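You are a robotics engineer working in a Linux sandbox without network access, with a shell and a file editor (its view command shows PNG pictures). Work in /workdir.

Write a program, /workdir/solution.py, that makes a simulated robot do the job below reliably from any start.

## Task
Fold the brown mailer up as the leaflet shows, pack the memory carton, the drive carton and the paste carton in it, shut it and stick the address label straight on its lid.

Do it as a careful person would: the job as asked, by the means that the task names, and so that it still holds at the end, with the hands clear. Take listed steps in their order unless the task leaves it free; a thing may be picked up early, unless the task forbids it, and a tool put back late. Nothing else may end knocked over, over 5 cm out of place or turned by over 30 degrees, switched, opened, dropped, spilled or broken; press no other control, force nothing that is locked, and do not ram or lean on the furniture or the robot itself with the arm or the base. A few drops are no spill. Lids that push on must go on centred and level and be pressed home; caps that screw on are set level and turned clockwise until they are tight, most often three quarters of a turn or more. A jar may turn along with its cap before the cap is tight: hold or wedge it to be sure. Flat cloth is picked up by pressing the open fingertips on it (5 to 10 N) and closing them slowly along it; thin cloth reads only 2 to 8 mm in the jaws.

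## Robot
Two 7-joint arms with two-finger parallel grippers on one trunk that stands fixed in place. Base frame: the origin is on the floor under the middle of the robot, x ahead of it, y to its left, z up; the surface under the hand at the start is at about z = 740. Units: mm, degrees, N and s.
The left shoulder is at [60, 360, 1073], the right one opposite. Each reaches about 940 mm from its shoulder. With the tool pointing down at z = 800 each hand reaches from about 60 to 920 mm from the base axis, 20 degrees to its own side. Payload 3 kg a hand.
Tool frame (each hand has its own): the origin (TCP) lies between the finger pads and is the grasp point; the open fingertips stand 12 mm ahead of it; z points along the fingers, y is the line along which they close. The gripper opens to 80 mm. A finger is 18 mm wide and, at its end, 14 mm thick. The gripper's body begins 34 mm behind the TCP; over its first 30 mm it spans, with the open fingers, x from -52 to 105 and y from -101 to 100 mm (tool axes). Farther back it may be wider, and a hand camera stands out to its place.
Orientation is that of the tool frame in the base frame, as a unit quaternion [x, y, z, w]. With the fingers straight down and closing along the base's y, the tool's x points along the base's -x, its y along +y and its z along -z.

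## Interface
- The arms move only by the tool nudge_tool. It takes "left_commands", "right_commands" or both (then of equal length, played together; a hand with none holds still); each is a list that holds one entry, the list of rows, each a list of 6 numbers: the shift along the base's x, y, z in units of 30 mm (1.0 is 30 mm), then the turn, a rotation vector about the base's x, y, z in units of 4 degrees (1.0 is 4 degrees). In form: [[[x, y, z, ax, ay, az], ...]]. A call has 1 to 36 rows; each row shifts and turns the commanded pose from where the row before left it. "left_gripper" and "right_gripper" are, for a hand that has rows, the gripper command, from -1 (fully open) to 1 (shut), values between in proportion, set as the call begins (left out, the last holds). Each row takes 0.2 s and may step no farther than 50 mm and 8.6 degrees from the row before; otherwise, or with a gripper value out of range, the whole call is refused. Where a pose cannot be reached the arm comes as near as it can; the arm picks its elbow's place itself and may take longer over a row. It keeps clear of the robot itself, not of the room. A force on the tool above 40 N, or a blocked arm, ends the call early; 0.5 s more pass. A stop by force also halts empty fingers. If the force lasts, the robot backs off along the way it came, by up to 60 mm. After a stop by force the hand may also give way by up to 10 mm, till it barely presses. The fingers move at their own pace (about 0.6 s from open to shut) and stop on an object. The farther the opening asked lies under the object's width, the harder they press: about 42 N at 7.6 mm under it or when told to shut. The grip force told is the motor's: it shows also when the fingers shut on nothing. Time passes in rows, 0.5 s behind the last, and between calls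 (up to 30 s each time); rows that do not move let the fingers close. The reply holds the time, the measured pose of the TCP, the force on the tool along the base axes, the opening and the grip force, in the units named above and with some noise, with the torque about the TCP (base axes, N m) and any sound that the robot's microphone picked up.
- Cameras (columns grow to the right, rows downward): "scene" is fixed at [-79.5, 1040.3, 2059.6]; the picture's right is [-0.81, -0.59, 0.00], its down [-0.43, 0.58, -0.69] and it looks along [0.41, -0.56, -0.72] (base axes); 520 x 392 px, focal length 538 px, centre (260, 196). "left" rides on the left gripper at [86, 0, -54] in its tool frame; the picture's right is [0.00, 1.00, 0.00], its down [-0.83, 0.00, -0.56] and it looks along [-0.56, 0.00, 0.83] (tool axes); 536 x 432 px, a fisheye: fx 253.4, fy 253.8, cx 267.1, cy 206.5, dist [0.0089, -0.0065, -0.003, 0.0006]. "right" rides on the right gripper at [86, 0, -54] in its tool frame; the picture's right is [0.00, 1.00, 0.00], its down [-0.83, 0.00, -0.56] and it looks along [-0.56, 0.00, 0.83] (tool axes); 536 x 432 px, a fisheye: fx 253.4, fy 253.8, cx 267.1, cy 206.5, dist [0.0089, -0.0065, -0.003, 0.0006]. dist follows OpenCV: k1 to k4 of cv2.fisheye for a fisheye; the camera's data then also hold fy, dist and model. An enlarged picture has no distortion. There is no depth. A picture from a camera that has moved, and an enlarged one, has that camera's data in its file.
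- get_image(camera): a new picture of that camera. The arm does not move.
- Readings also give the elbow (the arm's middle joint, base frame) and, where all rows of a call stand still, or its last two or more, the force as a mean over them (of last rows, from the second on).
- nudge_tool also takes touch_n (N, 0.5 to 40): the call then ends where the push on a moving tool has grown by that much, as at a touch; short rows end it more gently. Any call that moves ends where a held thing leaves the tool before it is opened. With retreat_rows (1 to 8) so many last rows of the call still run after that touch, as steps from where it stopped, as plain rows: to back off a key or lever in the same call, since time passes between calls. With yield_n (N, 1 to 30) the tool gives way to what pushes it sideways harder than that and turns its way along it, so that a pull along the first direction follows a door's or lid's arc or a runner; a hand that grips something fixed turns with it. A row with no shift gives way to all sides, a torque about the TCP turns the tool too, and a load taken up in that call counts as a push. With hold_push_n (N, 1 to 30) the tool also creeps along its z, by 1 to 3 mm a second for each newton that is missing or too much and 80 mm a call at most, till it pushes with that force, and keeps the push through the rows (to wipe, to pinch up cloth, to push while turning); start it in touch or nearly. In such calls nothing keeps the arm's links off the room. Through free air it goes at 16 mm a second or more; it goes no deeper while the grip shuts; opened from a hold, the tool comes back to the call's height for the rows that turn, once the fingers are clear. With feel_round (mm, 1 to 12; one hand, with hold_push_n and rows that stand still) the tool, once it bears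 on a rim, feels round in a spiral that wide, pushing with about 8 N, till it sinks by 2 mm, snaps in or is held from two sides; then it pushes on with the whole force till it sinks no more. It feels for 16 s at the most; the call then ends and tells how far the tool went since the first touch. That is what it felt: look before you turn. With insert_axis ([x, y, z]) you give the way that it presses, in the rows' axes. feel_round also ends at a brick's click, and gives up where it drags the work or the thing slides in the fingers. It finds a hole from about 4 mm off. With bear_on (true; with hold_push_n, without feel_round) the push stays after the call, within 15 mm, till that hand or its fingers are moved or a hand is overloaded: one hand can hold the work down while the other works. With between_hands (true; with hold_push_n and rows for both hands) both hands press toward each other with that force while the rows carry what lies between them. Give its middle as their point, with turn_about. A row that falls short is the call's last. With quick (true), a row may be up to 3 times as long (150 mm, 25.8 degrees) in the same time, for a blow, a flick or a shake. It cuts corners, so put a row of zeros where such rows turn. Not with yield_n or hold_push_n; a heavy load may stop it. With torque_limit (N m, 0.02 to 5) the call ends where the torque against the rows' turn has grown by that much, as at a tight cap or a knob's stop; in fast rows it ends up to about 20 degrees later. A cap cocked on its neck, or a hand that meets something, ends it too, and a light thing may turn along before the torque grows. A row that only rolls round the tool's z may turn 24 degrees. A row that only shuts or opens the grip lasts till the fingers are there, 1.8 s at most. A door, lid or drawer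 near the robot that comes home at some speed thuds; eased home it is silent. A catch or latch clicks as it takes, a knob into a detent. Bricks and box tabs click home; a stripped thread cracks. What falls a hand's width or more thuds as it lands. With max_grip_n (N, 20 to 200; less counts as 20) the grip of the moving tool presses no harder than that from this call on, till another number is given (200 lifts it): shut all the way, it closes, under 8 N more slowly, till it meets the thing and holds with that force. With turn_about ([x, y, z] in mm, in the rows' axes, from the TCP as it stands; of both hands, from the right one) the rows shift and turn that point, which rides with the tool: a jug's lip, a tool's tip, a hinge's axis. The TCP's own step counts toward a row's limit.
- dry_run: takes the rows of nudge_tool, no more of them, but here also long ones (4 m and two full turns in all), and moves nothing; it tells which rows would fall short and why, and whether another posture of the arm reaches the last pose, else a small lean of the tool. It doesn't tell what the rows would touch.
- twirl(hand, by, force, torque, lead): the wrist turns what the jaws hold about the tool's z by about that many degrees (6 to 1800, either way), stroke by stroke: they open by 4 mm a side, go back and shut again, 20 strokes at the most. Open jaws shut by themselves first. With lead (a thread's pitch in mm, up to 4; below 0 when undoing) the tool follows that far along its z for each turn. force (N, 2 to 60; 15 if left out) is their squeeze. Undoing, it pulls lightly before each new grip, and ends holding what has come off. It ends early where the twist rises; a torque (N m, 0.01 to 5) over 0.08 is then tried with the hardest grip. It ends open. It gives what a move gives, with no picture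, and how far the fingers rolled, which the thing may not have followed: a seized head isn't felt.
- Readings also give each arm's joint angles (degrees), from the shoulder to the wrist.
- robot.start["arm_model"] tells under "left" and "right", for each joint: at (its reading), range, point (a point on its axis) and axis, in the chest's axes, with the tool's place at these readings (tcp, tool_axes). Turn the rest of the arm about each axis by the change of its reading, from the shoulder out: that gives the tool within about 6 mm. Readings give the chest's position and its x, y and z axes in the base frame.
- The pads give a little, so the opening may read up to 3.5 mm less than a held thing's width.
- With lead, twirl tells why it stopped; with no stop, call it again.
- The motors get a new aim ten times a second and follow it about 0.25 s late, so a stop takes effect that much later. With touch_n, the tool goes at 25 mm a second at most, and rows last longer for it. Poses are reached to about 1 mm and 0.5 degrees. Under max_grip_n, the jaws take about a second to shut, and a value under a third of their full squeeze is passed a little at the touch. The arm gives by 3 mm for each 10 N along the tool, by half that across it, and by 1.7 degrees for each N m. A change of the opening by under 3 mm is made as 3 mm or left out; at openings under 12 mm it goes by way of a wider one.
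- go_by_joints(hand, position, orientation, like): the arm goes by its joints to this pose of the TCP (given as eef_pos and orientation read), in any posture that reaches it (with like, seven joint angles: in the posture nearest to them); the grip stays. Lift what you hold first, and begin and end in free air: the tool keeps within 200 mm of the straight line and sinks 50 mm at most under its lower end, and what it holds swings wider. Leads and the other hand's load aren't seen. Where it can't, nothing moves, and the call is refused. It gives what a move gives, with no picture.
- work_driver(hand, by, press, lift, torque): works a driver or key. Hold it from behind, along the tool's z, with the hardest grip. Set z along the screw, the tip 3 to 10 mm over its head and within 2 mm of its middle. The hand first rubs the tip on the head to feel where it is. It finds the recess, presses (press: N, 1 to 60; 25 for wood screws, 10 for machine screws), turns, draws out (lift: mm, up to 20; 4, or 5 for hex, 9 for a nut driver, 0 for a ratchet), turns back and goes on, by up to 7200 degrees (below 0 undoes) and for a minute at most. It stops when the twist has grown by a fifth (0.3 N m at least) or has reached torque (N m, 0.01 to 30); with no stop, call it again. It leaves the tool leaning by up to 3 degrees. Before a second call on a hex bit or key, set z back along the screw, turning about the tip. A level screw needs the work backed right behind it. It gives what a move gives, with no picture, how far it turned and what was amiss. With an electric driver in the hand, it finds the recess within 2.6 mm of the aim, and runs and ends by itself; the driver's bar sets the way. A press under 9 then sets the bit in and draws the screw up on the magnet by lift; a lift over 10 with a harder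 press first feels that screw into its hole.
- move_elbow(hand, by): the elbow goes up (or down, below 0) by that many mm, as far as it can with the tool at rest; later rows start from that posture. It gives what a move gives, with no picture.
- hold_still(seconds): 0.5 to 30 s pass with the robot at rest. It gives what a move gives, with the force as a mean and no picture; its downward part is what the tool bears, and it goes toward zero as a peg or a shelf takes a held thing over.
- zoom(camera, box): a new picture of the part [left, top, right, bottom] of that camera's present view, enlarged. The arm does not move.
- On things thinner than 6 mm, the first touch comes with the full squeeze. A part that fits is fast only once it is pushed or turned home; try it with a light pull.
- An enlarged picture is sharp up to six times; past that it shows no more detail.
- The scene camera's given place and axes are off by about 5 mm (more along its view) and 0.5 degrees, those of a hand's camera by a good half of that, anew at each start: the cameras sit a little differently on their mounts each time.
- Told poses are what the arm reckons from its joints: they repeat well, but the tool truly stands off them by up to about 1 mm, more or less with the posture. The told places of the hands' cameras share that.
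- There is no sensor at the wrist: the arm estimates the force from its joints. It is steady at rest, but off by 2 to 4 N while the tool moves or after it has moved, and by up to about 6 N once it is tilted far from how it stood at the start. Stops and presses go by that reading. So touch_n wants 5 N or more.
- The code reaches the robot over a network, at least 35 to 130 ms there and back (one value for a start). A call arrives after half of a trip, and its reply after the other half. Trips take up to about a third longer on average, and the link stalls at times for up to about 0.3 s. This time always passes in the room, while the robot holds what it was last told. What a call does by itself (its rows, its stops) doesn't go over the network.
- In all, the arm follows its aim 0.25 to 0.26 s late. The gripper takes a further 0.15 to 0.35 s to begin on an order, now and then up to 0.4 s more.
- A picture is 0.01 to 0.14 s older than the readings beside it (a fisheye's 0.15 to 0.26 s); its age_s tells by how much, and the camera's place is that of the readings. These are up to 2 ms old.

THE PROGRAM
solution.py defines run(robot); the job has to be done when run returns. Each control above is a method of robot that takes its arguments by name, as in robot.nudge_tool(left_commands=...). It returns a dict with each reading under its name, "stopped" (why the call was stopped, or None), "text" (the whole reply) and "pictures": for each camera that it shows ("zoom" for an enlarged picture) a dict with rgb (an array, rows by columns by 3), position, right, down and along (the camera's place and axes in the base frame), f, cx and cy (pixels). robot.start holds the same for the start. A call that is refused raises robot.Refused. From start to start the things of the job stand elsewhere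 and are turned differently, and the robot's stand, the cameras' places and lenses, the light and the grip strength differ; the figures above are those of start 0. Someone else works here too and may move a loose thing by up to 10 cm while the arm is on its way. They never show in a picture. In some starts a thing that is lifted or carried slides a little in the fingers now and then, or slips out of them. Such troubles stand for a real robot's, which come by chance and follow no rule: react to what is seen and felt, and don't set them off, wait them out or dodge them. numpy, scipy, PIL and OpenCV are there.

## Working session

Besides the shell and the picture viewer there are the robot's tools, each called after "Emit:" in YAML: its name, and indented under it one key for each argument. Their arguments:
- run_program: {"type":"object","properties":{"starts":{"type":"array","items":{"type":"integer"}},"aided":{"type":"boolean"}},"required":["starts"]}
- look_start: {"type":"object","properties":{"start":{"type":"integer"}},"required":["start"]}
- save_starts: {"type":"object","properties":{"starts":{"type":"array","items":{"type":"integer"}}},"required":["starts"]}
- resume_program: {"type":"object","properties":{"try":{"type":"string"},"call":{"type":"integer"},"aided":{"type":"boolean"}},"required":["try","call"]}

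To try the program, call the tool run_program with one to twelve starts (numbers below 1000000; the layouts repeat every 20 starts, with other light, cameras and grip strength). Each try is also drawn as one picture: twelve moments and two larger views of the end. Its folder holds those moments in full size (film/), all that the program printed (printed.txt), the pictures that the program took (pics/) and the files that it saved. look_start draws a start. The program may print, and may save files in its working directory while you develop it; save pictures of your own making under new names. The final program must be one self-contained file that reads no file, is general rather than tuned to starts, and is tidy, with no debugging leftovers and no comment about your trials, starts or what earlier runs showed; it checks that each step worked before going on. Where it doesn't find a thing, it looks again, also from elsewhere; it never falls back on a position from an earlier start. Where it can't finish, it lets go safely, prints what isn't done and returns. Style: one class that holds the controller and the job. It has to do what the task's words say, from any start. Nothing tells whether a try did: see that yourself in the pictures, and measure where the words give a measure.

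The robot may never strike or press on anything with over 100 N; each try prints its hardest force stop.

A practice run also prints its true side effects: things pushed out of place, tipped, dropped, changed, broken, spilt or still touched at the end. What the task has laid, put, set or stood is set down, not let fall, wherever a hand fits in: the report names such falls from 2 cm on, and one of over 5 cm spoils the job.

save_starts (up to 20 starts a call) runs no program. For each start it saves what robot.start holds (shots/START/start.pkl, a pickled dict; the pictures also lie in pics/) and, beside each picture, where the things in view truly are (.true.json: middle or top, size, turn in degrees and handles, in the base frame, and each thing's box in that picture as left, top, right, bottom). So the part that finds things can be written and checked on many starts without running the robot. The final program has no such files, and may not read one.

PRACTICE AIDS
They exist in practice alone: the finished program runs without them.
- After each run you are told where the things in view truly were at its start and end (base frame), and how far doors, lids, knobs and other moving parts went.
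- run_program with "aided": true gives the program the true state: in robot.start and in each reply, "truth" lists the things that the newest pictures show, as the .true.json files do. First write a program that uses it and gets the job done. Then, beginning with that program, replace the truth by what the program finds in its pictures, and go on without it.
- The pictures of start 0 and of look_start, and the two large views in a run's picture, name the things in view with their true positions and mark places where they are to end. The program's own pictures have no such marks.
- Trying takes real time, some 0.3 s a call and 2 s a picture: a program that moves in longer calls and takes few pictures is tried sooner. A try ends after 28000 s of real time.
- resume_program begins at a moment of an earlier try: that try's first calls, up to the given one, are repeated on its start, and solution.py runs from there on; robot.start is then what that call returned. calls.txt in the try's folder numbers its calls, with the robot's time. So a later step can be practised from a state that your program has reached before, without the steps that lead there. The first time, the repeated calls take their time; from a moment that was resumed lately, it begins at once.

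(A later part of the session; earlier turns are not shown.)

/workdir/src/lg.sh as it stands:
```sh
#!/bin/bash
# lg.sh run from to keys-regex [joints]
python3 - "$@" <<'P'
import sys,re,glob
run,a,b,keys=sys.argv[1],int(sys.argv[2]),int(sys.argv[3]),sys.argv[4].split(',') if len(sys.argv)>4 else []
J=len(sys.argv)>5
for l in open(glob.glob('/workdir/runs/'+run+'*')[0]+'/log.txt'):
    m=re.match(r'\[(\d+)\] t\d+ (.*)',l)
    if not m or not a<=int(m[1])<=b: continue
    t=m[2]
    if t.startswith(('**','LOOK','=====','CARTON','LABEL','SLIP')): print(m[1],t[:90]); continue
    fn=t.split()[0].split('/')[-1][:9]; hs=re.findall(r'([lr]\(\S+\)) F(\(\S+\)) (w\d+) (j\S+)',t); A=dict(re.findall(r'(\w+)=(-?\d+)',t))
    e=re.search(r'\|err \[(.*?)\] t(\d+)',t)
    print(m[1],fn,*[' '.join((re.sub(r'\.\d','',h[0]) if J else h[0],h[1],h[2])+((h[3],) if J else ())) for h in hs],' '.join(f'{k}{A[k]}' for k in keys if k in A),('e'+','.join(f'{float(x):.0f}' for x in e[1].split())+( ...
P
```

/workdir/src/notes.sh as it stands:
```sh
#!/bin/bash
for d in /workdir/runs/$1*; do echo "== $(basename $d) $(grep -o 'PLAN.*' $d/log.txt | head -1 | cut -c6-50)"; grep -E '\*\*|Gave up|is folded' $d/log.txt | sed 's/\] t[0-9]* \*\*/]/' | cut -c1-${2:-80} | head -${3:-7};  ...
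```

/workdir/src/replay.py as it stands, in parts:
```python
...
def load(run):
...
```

```bash
cd /workdir && src/lg.sh 075_start120 200 275 LOW,LWT,LIW,FW,BW,LFE,LBE,e
```

```text
200 bend r(190.4,-145.2,72.9) (-1,3,0) w0 LFE88 LBE85 e1,-1,-0 
201 hop r(190.5,-145.2,121.3) (-1,1,-0) w0 LFE88 LBE85 e1,-1,-0 
202 hop r(60.0,-255.3,179.4) (0,3,0) w0 LFE88 LBE85 e1,-1,-0 
204 LOOK ('right',) [0.97, 0.97] moved 1.0 err [ 1.   0.2 -0.3] right wing 60/57
205 release l(135.0,63.1,85.7) (1,2,-2) w80 LFE88 LBE85 e1,0,-0 
206 hop l(135.2,63.1,111.5) (1,1,-1) w80 LFE88 LBE85 e1,0,-0 
207 hop l(0.2,201.3,115.4) (1,-0,-1) w80 FW86 LFE88 LBE85 e1,0,-0 
209 LOOK ('left',) [0.99, 0.99] moved 0.6 err [ 1.   0.5 -0.1]
210 pin l(0.5,201.5,18.9) (-0,1,0) w80 FW86 LFE88 LBE85 e1,0,-0 
211 pin l(1.1,202.2,15.6) (-3,7,25) w80 FW86 LFE88 LBE85 e1,0,-0 
212 bear l(1.0,202.3,15.7) (3,-2,24) w80 FW86 LFE88 LBE85 e1,0,-0 
213 rest r(53.9,-335.3,299.4) (-1,2,0) w0 FW86 LFE88 LBE85 e1,0,-0 
214 swing r(50.6,-374.9,310.3) (-1,2,0) w0 FW86 LFE88 LBE85 e1,0,-0 
215 hop r(190.7,-131.3,111.7) (-0,0,1) w44 LFE88 LBE85 e1,0,-0 
216 hop r(190.9,-131.7,86.0) (1,1,1) w44 LFE88 LBE85 e1,0,-0 
218 LOOK ('right',) [0.95, 0.95] moved 2.2 err [-0.6 -0.4  0.2]
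219 raise_bac r(190.7,-108.8,43.0) (-1,-0,0) w44 LFE88 LBE85 e-1,-0,0 
220 grip r(190.4,-109.5,43.3) (-1,-1,-0) w2 LFE88 LBE85 e-1,-0,0 
221 raise_bac r(48.5,-134.4,135.6) (3,-1,-0) w2 LFE88 LBE85 e2,-1,1 
223 raise_bac r(136.9,-129.8,110.4) (-3,-0,0) w2 BW42 LFE88 LBE85 e1,-1,1 
224 grip r(137.3,-129.8,110.5) (-2,1,2) w76 BW41 LFE88 LBE85 e0,-1,0 
225 raise_bac r(179.4,-83.4,116.7) (0,-0,2) w76 BW41 LFE88 LBE85 e0,-1,0 
226 grip r(179.1,-83.4,117.5) (2,-1,2) w3 BW42 LFE88 LBE85 e0,-1,0 
227 stand_lid r(53.6,-82.8,171.2) (-1,3,7) w3 LFE88 LBE85 e0,-1,0 
228 push r(53.4,-82.9,171.2) (-1,3,10) w3 LFE88 LBE85 e0,-1,0 
229 release l(3.6,205.0,115.6) (0,1,-2) w80 LFE88 LBE85 e0,-1,-0 
229 ===== fold the left wall
230 rest l(44.5,300.2,299.5) (0,0,-1) w80 FW86 BW87 e0,-1,-0 
231 swing l(64.6,345.3,310.0) (0,-0,-0) w80 FW86 BW87 e0,0,-0 
232 hop l(-0.1,239.2,111.6) (0,0,0) w0 BW87 e0,0,-0 
234 LOOK ('left',) [0.99, 0.99] moved 0.8 err [-0.   0.2  0.2] left inner 2/1
235 loosen l(-0.5,238.9,17.9) (-0,-0,1) w0 BW87 LFE88 LBE85 e-0,0,0 
236 loosen l(0.3,239.0,15.3) (-2,3,9) w0 BW87 LFE88 LBE85 e-0,0,0 
237 loosen l(-0.3,258.5,18.0) (-1,-1,-1) w0 BW87 LBE85 e-0,0,0 
238 loosen l(-0.4,258.7,13.3) (-0,1,0) w0 BW87 LBE85 e-0,0,0 
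239 push l(-0.2,249.8,13.0) (-0,6,-0) w0 BW86 LFE88 LBE85 e1,2,0 
240 push l(-0.1,231.1,60.7) (-1,7,2) w0 LWT17 LIW27 LFE88 LBE85 e0,2,0 
241 loosen l(-0.3,260.4,37.0) (0,0,1) w0 LWT2 LIW8 BW86 LBE85 e2,-1,0 
242 bend l(-0.5,258.5,15.2) (2,1,1) w0 LWT2 LIW8 BW86 LBE85 e1,0,0 
243 push l(0.5,250.1,15.5) (0,6,1) w0 LWT2 LIW8 BW86 LFE88 LBE85 e1,0,0 
244 push l(0.2,224.0,65.4) (1,5,-1) w0 LOW4 LWT18 LIW32 LFE88 LBE85 e1,0,0 
245 bend l(0.1,162.3,69.9) (-0,3,-1) w0 LOW2 LWT17 LIW96 LFE88 LBE85 e1,0,0 
247 bend l(-0.1,235.4,85.2) (0,1,-2) w0 LWT6 LIW51 LFE88 LBE85 e1,0,0 
248 crease_wa l(-6.7,214.3,110.1) (2,1,-0) w45 LWT6 LIW51 LFE88 LBE85 e1,0,0 
249 crease_wa l(-5.9,194.2,53.6) (1,1,-2) w45 LWT6 LIW51 LFE88 LBE85 e1,0,0 
250 grip l(-6.0,194.3,53.6) (1,1,-2) w20 LWT6 LIW52 LFE88 LBE85 e1,0,0 
251 grip l(-6.2,194.6,53.6) (1,1,-2) w2 LWT7 LIW57 LFE88 LBE85 e1,0,0 
252 crease_wa l(-6.9,75.1,124.7) (-3,2,1) w2 LOW89 LWT3 LIW25 FW86 LFE89 LBE89 e2,0,0 
254 crease_wa l(-6.1,141.5,112.6) (-2,1,3) w2 LOW49 LWT4 LIW42 LFE88 LBE85 e1,0,0 
255 grip l(-6.3,141.7,112.7) (0,-1,-1) w58 LOW48 LWT4 LIW42 LFE88 LBE85 e1,0,0 
256 crease_wa l(-6.0,137.0,159.4) (0,1,-1) w58 LOW48 LWT4 LIW42 LFE88 LBE85 e1,0,0 
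257 fold_wall l(-6.3,203.0,79.7) (3,2,0) w58 LOW48 LWT4 LIW42 LFE88 LBE85 e2,-0,0 
258 fold_wall l(-5.8,139.2,67.8) (3,3,1) w58 LOW62 LWT12 LIW84 LFE88 LBE85 e2,0,0 
259 fold_wall l(-5.7,92.7,76.9) (2,3,-0) w58 LOW90 LWT10 LIW72 FW86 LFE90 LBE90 e2,0,0 
260 fold_wall l(-6.2,73.4,70.8) (1,4,2) w58 LOW90 LWT14 LIW91 FW86 LFE90 LBE90 e2,0,0 
261 fold_wall l(-6.1,79.2,50.5) (1,2,2) w39 LOW90 LWT14 LIW126 FW86 LFE90 LBE90 e2,2,0 
262 fold_wall l(-6.3,86.2,48.7) (1,-1,0) w24 LOW90 LWT18 LIW137 FW86 LFE90 LBE90 e2,2,0 
262 ** STOP fold_wall row 2 (left hand): the held thing left the tool; the commanded p
263 seat_wall l(-5.3,94.6,45.4) (0,-0,2) w10 LOW90 LWT52 LIW125 FW86 LFE90 LBE90 e2,-0,0 
264 seat_wall l(-6.2,93.6,45.5) (2,-3,2) w13 LOW90 LWT49 LIW124 FW86 LFE90 LBE90 e2,-0,0 
265 push l(-5.7,94.1,40.6) (-3,4,27) w12 LOW90 LWT70 LIW107 FW86 LFE90 LBE90 e2,-0,0 
266 seat_wall l(-5.6,94.5,40.7) (-2,6,27) w11 LOW90 LWT70 LIW107 FW86 LFE90 LBE90 e2,-0,0 
267 seat_wall l(-6.1,94.2,41.9) (0,1,2) w30 LOW90 LWT60 LIW106 FW86 LFE90 LBE90 e2,0,0 
268 fold_wall l(-6.0,85.7,40.6) (3,1,8) w30 LOW89 LWT79 LIW75 FW86 LFE89 LBE89 e2,2,0 
269 push l(-5.5,85.9,38.7) (-1,12,20) w30 LOW91 LWT90 LIW71 FW86 LFE94 LBE94 e2,4,0 
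270 fold_wall l(-7.2,85.6,43.3) (1,3,-4) w24 LOW90 LWT66 LIW94 FW86 LFE90 LBE90 e3,2,-1 
271 seat_wall l(-7.0,93.1,44.0) (-1,2,0) w9 LOW90 LWT68 LIW112 FW86 LFE90 LBE90 e3,2,0 
272 seat_wall l(-6.9,93.2,44.0) (-1,1,-1) w10 LOW90 LWT66 LIW112 FW86 LFE90 LBE90 e4,2,0 
273 push l(-7.0,91.7,40.8) (1,6,27) w14 LOW90 LWT69 LIW108 FW86 LFE91 LBE91 e4,2,0 
274 seat_wall l(-7.2,92.6,40.5) (-1,6,27) w10 LOW90 LWT70 LIW108 FW86 LFE90 LBE90 e4,2,0 
275 seat_wall l(-7.4,92.5,41.4) (2,-0,0) w30 LOW89 LWT66 LIW99 FW86 LFE89 LBE89 e4,0,0 
```

```bash
cd /workdir && for d in runs/0[2-7]*; do f=$d/printed.txt; [ -f $d/log.txt ] && f=$d/log.txt; c=$(grep -c click $f 2>/dev/null); [ "${c:-0}" -gt 0 ] && echo "$d $c"; done; python - <<'P'
import pickle
m=pickle.load(open('/workdir/runs/075_start120/meta.pkl','rb'))
for e in m[-12:]:
    t=e['truth']
    print(e['n'],{k:t[k].get('now') for k in t if 'wall' in k})
    
print(m[-1]['truth']['left inner wall'])
P
src/lg.sh 075_start137 215 400 LOW,LWT,LIW,ROW,RWT,RIW,BW | grep -B6 -A1 CLICK
```

```text
runs/063_start11 6
runs/073_start107 2
runs/075_start122 1
runs/075_start137 2
209 {'right inner wall': -0.0, 'right wall top': -0.0, 'back wall': -0.0, 'left wall top': -0.0, 'left outer wall': 0.0, 'left inner wall': -0.0, 'front wall': 86.0, 'right outer wall': 0.0}
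218 {'right inner wall': -0.0, 'right wall top': -0.0, 'back wall': -0.0, 'left wall top': -0.3, 'left outer wall': -0.0, 'left inner wall': 0.3, 'front wall': 85.9, 'right outer wall': 0.0}
234 {'right inner wall': -0.0, 'right wall top': -0.0, 'back wall': 86.7, 'left wall top': 0.1, 'left outer wall': -0.2, 'left inner wall': 0.6, 'front wall': 85.9, 'right outer wall': 0.4}
289 {'right inner wall': -0.0, 'right wall top': -0.0, 'back wall': 84.2, 'left wall top': 45.0, 'left outer wall': 51.9, 'left inner wall': 69.8, 'front wall': 85.2, 'right outer wall': 0.1}
294 {'right inner wall': -0.0, 'right wall top': 0.0, 'back wall': 84.1, 'left wall top': 45.0, 'left outer wall': 51.9, 'left inner wall': 69.8, 'front wall': 85.2, 'right outer wall': 0.1}
306 {'right inner wall': -0.0, 'right wall top': -0.0, 'back wall': 81.0, 'left wall top': 45.0, 'left outer wall': 50.9, 'left inner wall': 69.8, 'front wall': 85.2, 'right outer wall': 0.1}
361 {'right inner wall': 70.8, 'right wall top': 42.6, 'back wall': 81.8, 'left wall top': 45.0, 'left outer wall': 50.5, 'left inner wall': 69.8, 'front wall': 84.3, 'right outer wall': 51.4}
370 {'right inner wall': 67.9, 'right wall top': 42.2, 'back wall': 43.6, 'left wall top': 44.0, 'left outer wall': 49.3, 'left inner wall': 66.3, 'front wall': 84.3, 'right outer wall': 50.1}
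384 {'right inner wall': 71.9, 'right wall top': 45.3, 'back wall': 41.4, 'left wall top': 44.0, 'left outer wall': 49.2, 'left inner wall': 66.3, 'front wall': 84.5, 'right outer wall': 48.7}
386 {'right inner wall': 71.9, 'right wall top': 45.3, 'back wall': 41.4, 'left wall top': 44.0, 'left outer wall': 49.2, 'left inner wall': 66.3, 'front wall': 84.5, 'right outer wall': 48.7}
399 {'right inner wall': 71.9, 'right wall top': 45.3, 'back wall': 41.4, 'left wall top': 44.0, 'left outer wall': 49.2, 'left inner wall': 66.3, 'front wall': 84.5, 'right outer wall': 48.7}
401 {'right inner wall': 71.9, 'right wall top': 45.3, 'back wall': 41.4, 'left wall top': 44.0, 'left outer wall': 49.2, 'left inner wall': 66.3, 'front wall': 84.5, 'right outer wall': 48.7}
{'name': 'brown mailer left inner wall', 'centre': [354.0, 83.0, 811.0], 'handles': [[363.0, 61.0, 820.0]], 'moves': 'turns', 'axis': [0.93, 0.36, 0.0], 'pivot': [343.0, 112.0, 800.0], 'now': 66.3, 'shut_open': [90.0, 0.0]}
256 fold_wall l(-6.2,85.6,43.8) (1,4,-3) w25 LOW90 LWT74 LIW86  
257 seat_wall l(-6.1,94.1,45.1) (0,6,0) w9 LOW90 LWT68 LIW112  
258 seat_wall l(-6.2,94.1,45.2) (1,1,-1) w13 LOW90 LWT69 LIW108  
259 push l(-6.5,92.7,40.6) (1,7,27) w13 LOW90 LWT70 LIW107  
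260 seat_wall l(-6.4,93.3,40.6) (-0,8,28) w12 LOW90 LWT70 LIW107  
261 seat_wall l(-6.7,94.4,41.0) (4,3,-0) w30 LOW90 LWT71 LIW108  
262 fold_wall l(-6.4,94.4,39.9) (3,1,7) w40 LOW90 LWT82 LIW97  CLICKCLICK
263 fold_wall l(-6.5,95.8,107.3) (1,3,-0) w40 LOW90 LWT82 LIW97  
--
318 fold_wall r(-5.3,-87.9,41.1) (1,-8,9) w32 ROW88 RWT78 RIW74 BW88  
319 push r(-5.3,-86.3,38.7) (-3,-12,21) w30 ROW90 RWT90 RIW69 BW88  
320 fold_wall r(-6.2,-86.3,44.0) (-1,-2,-2) w25 ROW89 RWT67 RIW94  
320 ** STOP fold_wall row 4 (right hand): the held thing left the tool; the commanded 
321 seat_wall r(-6.2,-95.1,46.0) (1,-3,-2) w9 ROW90 RWT71 RIW109  
322 seat_wall r(-6.5,-94.3,45.9) (1,-1,-1) w12 ROW90 RWT71 RIW108  
323 push r(-6.6,-92.7,38.6) (-1,-2,27) w13 ROW90 RWT89 RIW92  CLICKCLICK
324 seat_wall r(-6.6,-92.6,38.9) (1,0,1) w30 ROW90 RWT88 RIW92  
```

```bash
cd /workdir && grep -B7 -A3 click runs/063_start11/printed.txt | cut -c1-170 | head -70; src/lg.sh 073_start107 150 400 LOW,LWT,LIW,ROW,RWT,RIW,BW | grep -B6 -A3 CLICK
```

```text
[2] seat t274 l(-5.1,94.8,45.0) F(-6,4,21) w9 j-69,20 BW=88 FW=86 LFE=90 LIW=120 LOW=90 LWT=60 L=10 RBE=86 RFE=90 RLW=3 | M [481, 74, 741] -90 t0  
    NEW ["left joints allow a turn about the tool's z of: [290.0, -40.0]"]
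  !! 3 left err 2.9 0.4 heard: click, click
[3] open13 t276 l(-5.1,93.2,38.4) F(-4,-1,29) w13 j-72,22 BW=89 FW=88 LFE=90 LIW=90 LOW=90 LWT=91 L=9 RBE=86 RFE=90 RLW=2 | M [481, 74, 741] -90 t0  heard: click, click
    NEW ['heard: click, click']
[4] open30 t278 l(-5.2,93.4,38.8) F(-1,-1,-1) w30 j-72,22 BW=89 FW=88 LFE=90 LIW=90 LOW=90 LWT=90 L=9 RBE=86 RFE=90 RLW=2 | M [481, 74, 742] -90 t0  
[5] eased t279 l(-5.0,93.5,38.7) F(1,-3,10) w30 j-75,23 BW=89 FW=88 LFE=90 LIW=90 LOW=90 LWT=90 L=9 RBE=86 RFE=90 RLW=2 | M [481, 74, 741] -90 t0  
  !! 6 left err 5.7 0.2 
--
[47] s5 t351 r(-5.8,-79.3,50.6) F(0,-4,5) w41 j42,22 BW=89 FW=88 LWT=89 RBE=90 RFE=90 RIW=128 RLW=2 ROW=90 RWT=9 | M [485, 77, 741] -91 t0  
[48] s6 t353 r(-5.8,-88.9,47.6) F(4,-8,6) w21 j44,21 BW=89 FW=88 LWT=89 RBE=90 RFE=90 RIW=135 RLW=2 ROW=90 RWT=25 | M [485, 76, 741] -91 t0  
  STOP 49 stopped in row 3 (right hand): the held thing left the tool; the commanded pose is now the measured one
[49] pinch t354 r(-6.6,-95.1,45.6) F(0,-4,4) w12 j44,21 BW=89 FW=88 LWT=89 RBE=90 RFE=90 RIW=129 RLW=2 ROW=90 RWT=43 | M [484, 75, 742] -90 t0 stopped in row 3 (right han

    NEW ["right joints allow a turn about the tool's z of: [120.0, -290.0]", 'stopped in row 3 (right hand): the held thing left the tool; the commanded pose is now the m
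[50] seat t356 r(-6.3,-96.5,44.6) F(-3,-8,19) w9 j44,20 BW=89 FW=88 LWT=89 RBE=90 RFE=90 RIW=122 RLW=2 ROW=90 RWT=58 | M [484, 75, 742] -90 t0  
  !! 51 right err 3.6 0.3 heard: click, click
[51] open13 t357 r(-6.4,-94.1,38.3) F(-5,-5,25) w15 j45,20 BW=89 FW=89 LWT=89 RBE=90 RFE=90 RIW=90 RLW=2 ROW=90 RWT=91 | M [484, 75, 742] -90 t0  heard: click, click
    NEW ['heard: click, click']
[52] open30 t360 r(-6.9,-95.2,38.9) F(0,1,1) w30 j44,20 BW=90 FW=89 LWT=89 RBE=90 RFE=90 RIW=90 RLW=2 ROW=90 RWT=89 | M [484, 73, 742] -90 t0  
[53] eased t361 r(-6.6,-94.9,38.9) F(-0,-1,7) w30 j45,20 BW=90 FW=89 LWT=89 RBE=90 RFE=90 RIW=90 RLW=2 ROW=90 RWT=89 | M [484, 73, 742] -90 t0  
  !! 54 right err 5.9 0.2 
254 seat_wall l(-6.3,93.9,42.2) (-0,-1,2) w30 LOW89 LWT56 LIW108  
255 fold_wall l(-6.0,86.6,45.6) (-1,0,0) w31 LOW88 LWT45 LIW105  
256 push l(-5.3,85.4,38.8) (-6,8,24) w31 LOW90 LWT90 LIW73  
257 fold_wall l(-6.7,84.9,45.0) (0,2,-2) w26 LOW90 LWT64 LIW94  
258 seat_wall l(-7.3,93.0,44.9) (1,1,-2) w9 LOW90 LWT68 LIW112  
259 push l(-7.2,92.9,44.8) (-3,3,21) w9 LOW90 LWT68 LIW112  
260 seat_wall l(-7.6,91.4,38.8) (-6,-0,31) w12 LOW90 LWT93 LIW86  CLICKCLICK
261 seat_wall l(-7.6,92.2,38.8) (1,-2,0) w30 LOW90 LWT92 LIW87  
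262 fold_wall l(-7.3,92.3,38.7) (-4,-2,11) w40 LOW90 LWT92 LIW87  
263 fold_wall l(-6.5,94.5,105.1) (-0,-1,0) w40 LOW90 LWT92 LIW87  
--
305 fold_wall r(-5.7,-94.0,76.6) (-0,1,1) w58 ROW89 RWT9 RIW76  
306 fold_wall r(-5.9,-74.8,71.9) (0,-3,4) w58 ROW90 RWT12 RIW92  
307 fold_wall r(-6.4,-79.5,51.2) (-0,-4,6) w41 ROW90 RWT13 RIW123 BW90  
308 fold_wall r(-6.7,-88.5,46.9) (0,-3,1) w24 ROW90 RWT17 RIW138  
309 seat_wall r(-6.3,-94.9,47.2) (0,1,3) w13 ROW90 RWT43 RIW129  
310 push r(-6.5,-96.8,45.6) (-5,-6,20) w9 ROW90 RWT57 RIW122  
311 seat_wall r(-6.7,-94.6,39.5) (-6,-3,25) w14 ROW90 RWT86 RIW94  CLICKCLICK
312 seat_wall r(-5.9,-94.7,40.0) (0,-2,4) w30 ROW90 RWT85 RIW94  
313 fold_wall r(-5.9,-94.6,39.8) (-3,-1,12) w40 ROW90 RWT86 RIW94  
314 fold_wall r(-6.2,-95.9,104.8) (0,1,0) w40 LWT92 ROW90 RWT85 RIW94  
```

```bash
cd /workdir && sed -n 128,163p dev/steps.py
```

```text
    d.p(W,[hold_lid(d,-1,a,np.interp(a,[42,60],[2,10])) for a in (48,56,64,72,80,88)],step=25,turn=8.5,tag='up')
    push(d,W,-Z,9,[d.cmd[W]]*8,"seated")
    unpin(d,40); attach(d,W); d.pic('scene'); d.log('unpinned')
def hold_lid(d,sd,a,bend,phi=36,v=74,r=93,back=0):
    e0=V(np.cos(np.radians(a)),0,np.sin(np.radians(a))); a=a+bend; e1=V(np.cos(np.radians(a)),0,np.sin(np.radians(a))); wd=sd*Y
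    c,s=np.cos(np.radians(phi)),np.sin(np.radians(phi)); z=-(c*wd+s*e1)
    return d.P(*(V(56.5,sd*v,TH)+68*e0+r*e1-z*(back+12))),d.M@frame(z,s*wd-c*e1)
def nod(q): return q[0],q[1]@rot(Y,-8)
def grip_iw(d,sd,a,b,rho=52):
    c=V(98,TH)+r2(a,68.3,0)+r2(a+(b-a)*.25,6.8,0)+r2(b,rho,0)
    return nod((d.P(0,sd*c[0],c[1]),rot(d.M@X,-sd*(90-b))@d.tool((-1,0,0))))
def lift_side(d,sd):
    W=HAND[sd]; J=lambda g,v,z,lean:nod(jaw(d,sd,g,v,z,lean,-6)); G=lambda a,b,rho=52:grip_iw(d,sd,a,b,rho)
    iw=inner_flap(d,sd); hop(d,W,iw(0,0,-14,30),30,0); edge_start(d,W,iw,8); edge_fold(d,W,iw,112,1)
    d.p(W,[J(45,230,90,22)],grip={W:45},step=30); d.p(W,[J(45,205,24,22),G(2,66)],step=15,tag='insert')
    d.p(W,[G(2,66)]*2,grip={W:20}); d.p(W,[G(2,66)]*2,grip={W:0},tag='grasp')
    d.p(W,[G(a,b) for a,b in ((12,74),(24,82),(35,90),(50,99))],step=12,tag='carry50')
    d.p(W,[G(a,b) for a,b in ((60,104),(70,109),(80,113),(90,116))],step=12,tag='carry')
    d.wait(3.5)
    d.p(W,[G(75,108),G(60,100),G(50,95)],step=15)
    d.p(W,[G(50,95)]*3,grip={W:58})
    d.p(W,[G(50,95,100)],step=25,tag='rest')
def straddle(d,sd):
    W=HAND[sd]; J=lambda g,v,z,lean:nod(jaw(d,sd,g,v,z,lean,-6))
    d.p(W,[J(58,240,120,35),J(58,215,50,45)],step=30)
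    d.p(W,[J(58,150,38,45)],step=12,tag='s1')
    d.p(W,[J(58,124,44,42),J(58,110,50,34)],step=10,tag='s2')
    d.p(W,[J(58,100,55,25),J(58,98.5,52,12)],step=8,tag='s3')
    d.p(W,[J(40,98.5,46,5),J(40,98.5,37,0)],grip={W:40},step=8,tag='s5')
    d.p(W,[J(24,99,34,0)],grip={W:24},step=8,tag='s6')
    d.p(W,[J(9,99.4,33,0)]*4,grip={W:0},tag='pinch'); print(d.extra())
def news(d):
    names=[l.split(':')[0] for l in d.r['text'].split('\n')]; seen=d.__dict__.setdefault('seen',set())
    new=[l[:120] for l,n in zip(d.r['text'].split('\n'),names) if n not in seen or 'click' in l]; first=not seen; seen.update(names)
    if new and not first: print('    NEW',new)
def seat(d,sd):
```

```bash
cd /workdir && src/lg.sh 075_start120 226 231 BW,L,FW,e;  src/lg.sh 075_start120 289 308 BW,L,FW,e | cut -c1-100; for s in 121 122 128 131 133 134 137; do echo $s $(grep -E "fold_wall|lift_flap|take_lid" runs/075_start$s/log.txt | grep -oE " BW=[0-9]+" | tr -d 'BW= ' | uniq | tr '\n' ' '); done
```

```text
226 grip r(179.1,-83.4,117.5) (2,-1,2) w3 BW42 L2 e0,-1,0 
227 stand_lid r(53.6,-82.8,171.2) (-1,3,7) w3 L6 e0,-1,0 
228 push r(53.4,-82.9,171.2) (-1,3,10) w3 L6 e0,-1,0 
229 release l(3.6,205.0,115.6) (0,1,-2) w80 L6 e0,-1,-0 
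229 ===== fold the left wall
230 rest l(44.5,300.2,299.5) (0,0,-1) w80 BW87 L6 FW86 e0,-1,-0 
231 swing l(64.6,345.3,310.0) (0,-0,-0) w80 BW87 L6 FW86 e0,0,-0 
289 LOOK ('left',) [0.86, 0.92] moved 7.4 err [ 6.4 -0.7  3.2] left outer 62/52
289 ** PLACE [ 6.4 -0.7  3.2]
289 ===== fold the right wall
290 rest l(66.2,318.3,297.3) (1,-2,-2) w40 BW84 L8 FW85 e0,0,0 
291 swing l(69.3,349.4,310.0) (4,2,-0) w40 BW84 L8 FW85 e0,0,0 
292 hop l(55.0,139.8,210.2) (3,3,0) w50 BW84 L8 e0,0,0 
294 LOOK ('left',) [0.85, 0.85] moved 2.4 err [-1.9  0.6 -0.2]
295 take_lid l(55.9,82.5,169.4) (2,1,-1) w50 BW84 L8 e-2,1,-0 
296 grip l(56.3,83.0,169.7) (6,1,-0) w3 BW84 L8 e1,1,-1 
297 grip r(62.3,-82.6,171.1) (1,-1,0) w44 BW83 L7 e7,1,-0 
298 take_lid l(57.2,83.0,169.6) (3,2,1) w3 BW82 L7 e8,1,-0 
299 push l(58.0,82.6,168.7) (4,2,9) w3 BW81 L9 e8,-0,-0 
300 take_lid r(97.7,-131.9,150.0) (-2,-0,1) w44 BW81 L10 e6,1,-1 
301 take_lid r(57.4,-180.6,185.5) (1,2,-1) w44 BW81 L10 e7,1,-0 
302 rest r(59.0,-307.2,300.4) (1,-1,0) w44 BW81 L9 e8,1,-0 
303 swing r(60.7,-370.8,309.9) (-1,2,0) w44 BW81 L9 e8,1,-0 
304 hop r(-0.4,-239.3,111.7) (-0,1,0) w0 L9 e8,1,-0 
306 LOOK ('right',) [0.98, 0.98] moved 8.7 err [-0.2 -1.4 -0.1] right inner 1/-0
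307 loosen r(-0.4,-239.0,17.6) (0,2,2) w0 L9 e-0,-1,-0 
308 loosen r(-0.5,-238.9,15.0) (-1,1,11) w0 L9 e-0,-1,-0 
121 86 85 84 83 84 83 82 79 80 79 80 79 81 79
122 85 84 85 86 88 89 90
128 86 85 84 83 84 83 82 81 80 81 80 81 80 81 82 81 82 81 80
131 86 85 84 83 84 82 81 83 82
133 87 88 87 88 87 86 85 84 83 82 81 82 83 82 83 82
134 87 86 85 84 83 82 81 80 82 83 82 83 82
137 85 84 83 84 85 86 87 88 90
```

```bash
cd /workdir && grep -n "=====" runs/075_start137/log.txt | tail -8 | cut -c1-70; n=$(grep "===== shut" runs/075_start137/log.txt | grep -oE '^\[[0-9]+' | tr -d '['); src/lg.sh 075_start137 $n $((n+34)) L,TF,LLW,RLW,e | cut -c1-130
```

```text
240:[267] t421 ===== fold the right wall
302:[330] t538 ===== pack the memory carton
328:[361] t577 ===== pack the drive carton
353:[392] t613 ===== pack the paste carton
377:[422] t649 ===== slide the box within reach of both arms
385:[430] t660 ===== fold the left wing
402:[451] t694 ===== fold the right wing
419:[472] t726 ===== shut the lid
472 LOOK ('left', 'right') [0.89, 0.89] moved 1.6 err [ 1.2  0.3 -0.6] right wing 87/88
472 ===== shut the lid
473 rest r(16.4,-301.8,300.6) (-3,-0,0) w0 LLW89 RLW88 e1,0,-1 
474 swing r(10.5,-351.9,310.2) (-2,-2,-0) w0 LLW89 RLW88 e1,0,-1 
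475 hop l(67.8,14.4,281.8) (4,3,-5) w64 LLW89 RLW88 e1,0,-1 
476 hop l(68.1,14.1,239.2) (3,1,-2) w64 LLW89 RLW88 e1,0,-1 
477 fork_lid r(56.4,-146.3,242.0) (-3,-1,1) w40 LLW89 RLW88 e1,0,-1 
478 fork_lid r(57.1,-80.0,223.4) (-2,0,-0) w40 LLW89 RLW88 e1,0,-1 
479 grip r(57.0,-80.0,223.4) (-2,0,-0) w2 LLW89 RLW88 e1,0,-1 
480 push r(57.9,-80.2,223.5) (-3,0,4) w2 LLW89 RLW88 e1,0,-1 
481 ** JUMP brown mailer [30.  4.  0.]
481 fork_lid r(12.7,-79.3,188.8) (-3,-0,1) w2 L14 TF58 LLW89 RLW88 e-29,-4,-1 t1 
482 fork_lid l(54.0,14.3,185.7) (1,1,-2) w64 L14 TF58 LLW89 RLW88 e-29,-4,-1 t1 
483 fork_lid l(51.7,13.9,173.4) (6,2,-1) w64 L12 TF61 LLW89 RLW88 e-22,-4,-1 
484 grip r(13.1,-79.9,189.7) (-5,-2,0) w13 L13 TF52 LLW89 RLW88 e-21,-4,-2 
485 ** JUMP brown mailer [ -9. -38.   0.]
485 fork_lid r(-6.1,-151.4,194.0) (-4,-2,-3) w13 L12 TF43 LLW88 RLW88 e-12,34,2 
486 fork_lid l(46.9,13.6,151.7) (2,3,5) w65 L13 TF93 LLW88 RLW88 e-12,35,2 
487 fork_lid r(-6.4,-261.6,194.2) (-4,-1,-1) w13 L13 TF93 LLW88 RLW88 e-12,35,2 
488 rest r(4.6,-321.7,299.4) (-4,-1,-1) w13 L13 TF94 LLW88 RLW88 e-12,35,2 
489 swing r(11.2,-352.9,310.2) (-2,0,-0) w13 L13 TF94 LLW88 RLW88 e-12,35,2 
490 fork_lid r(-0.8,-229.5,169.7) (-2,-1,0) w80 L13 TF94 LLW88 RLW88 e-12,35,2 
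491 shut_lid l(-1.8,14.0,125.6) (1,2,2) w64 L52 TF75 LLW88 e-18,36,3 
492 shut_lid l(0.7,13.5,123.6) (1,1,1) w55 L56 TF76 LLW89 e-23,37,4 
493 shut_lid l(-14.0,13.7,98.8) (1,1,1) w54 L73 TF65 LLW89 e-29,37,4 
494 shut_lid l(-27.3,13.3,95.6) (2,2,2) w80 L73 TF55 LLW89 e-28,37,4 
495 shut_lid l(-30.9,13.8,86.5) (-2,3,5) w80 L86 TF47 LLW89 e-27,37,4 
496 shut_lid l(-31.5,14.4,123.7) (3,0,-1) w80 L58 TF49 LLW89 e-21,36,1 
498 LOOK ('right',) [0.71, 0.71, 0.92, 0.94] moved 42.3 err [0.2 1.5 0.2] lid 58/57
498 ** FAIL shut the lid the tuck flap is not in the box
499 let_go l(-50.8,49.3,124.4) (2,1,-1) w80 L57 TF49 LLW89 e0,2,0 
500 let_go l(-50.6,49.2,204.0) (0,3,-2) w80 L46 TF49 LLW89 RLW88 e0,2,0 
501 let_go r(-15.2,-193.9,169.9) (-2,-3,-1) w80 L46 TF49 LLW89 RLW88 e0,2,0 
502 let_go r(-13.1,-261.8,210.2) (-1,-1,-2) w80 L46 TF49 LLW89 RLW88 e0,2,0 
503 rest l(10.2,285.3,299.8) (1,1,-2) w80 L46 TF49 LLW89 RLW88 e0,2,0 
504 swing l(39.4,402.9,309.8) (-1,2,-1) w80 L46 TF49 RLW88 e0,2,0 
505 rest r(-4.4,-297.8,300.0) (-3,-0,1) w80 L46 TF49 RLW88 e0,2,0 
506 swing r(-0.6,-315.6,309.3) (-1,0,-1) w80 TF49 RLW88 e0,2,0 
```

```bash
cd /workdir && src/notes.sh 075_start12[58] 110 5; src/notes.sh 075_start138 110 3; n=$(grep -m1 "SHORT" runs/075_start128/log.txt | grep -oE '^\[[0-9]+' | tr -d '['); src/lg.sh 075_start128 $((n-1)) $((n+3)) LOW J | cut -c1-120; n=$(grep -m1 "SHORT" runs/075_start138/log.txt | grep -oE '^\[[0-9]+' | tr -d '['); src/lg.sh 075_start138 $((n-1)) $((n+1)) LOW J | cut -c1-120; src/lg.sh 075_start125 203 212 LOW,LWT,LIW,e J | cut -c1-130; for d in runs/075*; do grep -o 'PLAN.*' $d/log.txt | head -1 | cut -c6-150| sed 's/array//g; s/  */ /g'; done
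```

```text
== 075_start125 [457.    0.4  23. ] -> [420.  50.  15.] {} 15
[207] STOP push row 3 (left hand): the force on the tool passed its limit at 40 
[228] SHORT logged/fold_wall left hand out of reach, approached as far as the arm can: ro
[228] FAIL fold the left wall the left arm falls short
[230] SHORT recover/let_go left hand out of reach, approached as far as the arm can: ro
[231] SHORT let_go/rest left hand out of reach, approached as far as the arm can: ro
== 075_start128 [ 342.7 -110.1   -1.1] -> [410. -20.  10.] {'
[252] SHORT logged/fold_wall left hand out of reach, approached as far as the arm can: ro
[253] SHORT logged/fold_wall left hand out of reach, approached as far as the arm can: ro
[253] FAIL fold the left wall the left arm falls short
[267] STOP fold_wall row 4 (left hand): the force on the tool passed its limit at 41 
[268] STOP fold_wall row 3 (left hand): the held thing left the tool; the commanded p
== 075_start138 [386.2 241.9   2.1] -> [410. 130.   0.] {'mem
[110] SHORT hover/hop left hand out of reach, approached as far as the arm can: ro
[110] FAIL fold the left front ear the left arm falls short
[131] SHORT hover/hop left hand out of reach, approached as far as the arm can: ro
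251 fold_wall l(-5,138,67) (-2,-0,1) w58 j153,-24,-125,150,141,21,-106 LOW65  
252 fold_wall l(-5,96,76) (-2,-0,0) w58 j164,-27,-129,139,164,6,-124 LOW89  
252 ** SHORT logged/fold_wall left hand out of reach, approached as far as the arm can: ro
253 fold_wall l(-5,96,76) (-1,-0,-0) w58 j164,-27,-128,139,164,6,-124 LOW88  
253 ** SHORT logged/fold_wall left hand out of reach, approached as far as the arm can: ro
253 ** FAIL fold the left wall the left arm falls short
254 let_go l(-5,96,77) (-1,-0,-0) w80 j164,-27,-128,139,164,6,-124 LOW86  
255 let_go l(-15,143,141) (-0,-2,0) w80 j126,-21,-90,149,147,-1,-103 LOW49  
109 slide r(-47,-175,58) (0,1,-1) w3 j-22,63,67,133,-94,43,20   
109 ===== fold the left front ear
110 hop l(-74,214,135) (1,0,0) w50 j-132,34,122,174,-56,41,-46   
110 ** SHORT hover/hop left hand out of reach, approached as far as the arm can: ro
110 ** FAIL fold the left front ear the left arm falls short
111 let_go l(-74,214,134) (1,-0,1) w76 j-132,34,121,174,-56,41,-46   
203 loosen l(-0,238,17) (0,1,3) w0 j-130,-20,163,160,77,6,-28  e0,-1,0 
204 loosen l(-0,238,15) (-2,1,18) w0 j-126,-21,160,159,80,7,-30  e0,-1,0 
205 loosen l(-0,257,17) (0,-1,1) w0 j-124,-20,155,160,83,8,-35  e0,-1,0 
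206 loosen l(-0,258,12) (-1,0,1) w0 j-119,-23,152,159,87,11,-38  e0,-1,0 
207 push l(-0,255,12) (0,0,-0) w0 j-119,-23,152,159,87,11,-37  e2,2,0 
207 ** STOP push row 3 (left hand): the force on the tool passed its limit at 40 
208 loosen l(-0,259,17) (0,-1,2) w0 j-113,-23,145,160,86,13,-36  e4,0,0 
209 loosen l(0,259,13) (0,-0,3) w0 j-110,-25,143,159,89,15,-38  e4,1,0 
210 push l(0,250,12) (-1,4,2) w0 j-108,-26,143,159,88,15,-36  e4,4,0 
211 push l(-0,231,60) (-3,6,4) w0 j-90,-13,123,166,56,13,-7 LWT18 LIW24 e3,5,0 t1 
212 loosen l(0,260,37) (-1,1,3) w0 j-106,-18,138,163,76,12,-27 LWT3 LIW6 e6,-0,0 
[460.2 103. 3.9] -> [480. 10. -0.] {'memory': ([ 370., -220., 0.]), 'paste': ([ 760., -150., 150.])} 3.090005165289256 309.697
[387.8 140.6 -3.2] -> [450. 70. -5.] {'memory': ([ 340., -190., 150.]), 'paste': ([ 460., -240., 0.])} 4.837261894400536 260.823
[508.9 29.7 -11.6] -> [470. 0. -5.] {} 0.3839675160697888 310.4368901752558 -359.30378713020826
[457. 0.4 23. ] -> [420. 50. 15.] {} 15.253889462809918 260.4222413911066 -310.7662261770615
[ 342.7 -110.1 -1.1] -> [410. -20. 10.] {'memory': ([ 590., -260., 60.])} 48.20379010560147 261.9308523176053 -410.2563392380439
[428. 92.6 10.4] -> [490. 40. -0.] {} 0.015625 310.44639859040996 -308.4928990103056
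[568.8 -68.5 130. ] -> [480. -30. -5.] {'memory': ([ 380., -290., 120.])} 3.7816947887970613 309.909349668366 -360.3719566074995
[451.5 35.8 8.1] -> [470. -10. 5.] {'drive': ([ 390., -250., 90.])} 1.958347681359045 359.157580349928 -308.9785052312221
[495.5 -38.7 11.9] -> [440. -30. 5.] {} 1.7821916879994844 311.5766436881662 -410.0180689125811
[386.2 241.9 2.1] -> [410. 130. 0.] {'memory': ([ 320., -130., 150.]), 'drive': ([550., -80., 90.]), 'paste': ([ 470., -160.
```

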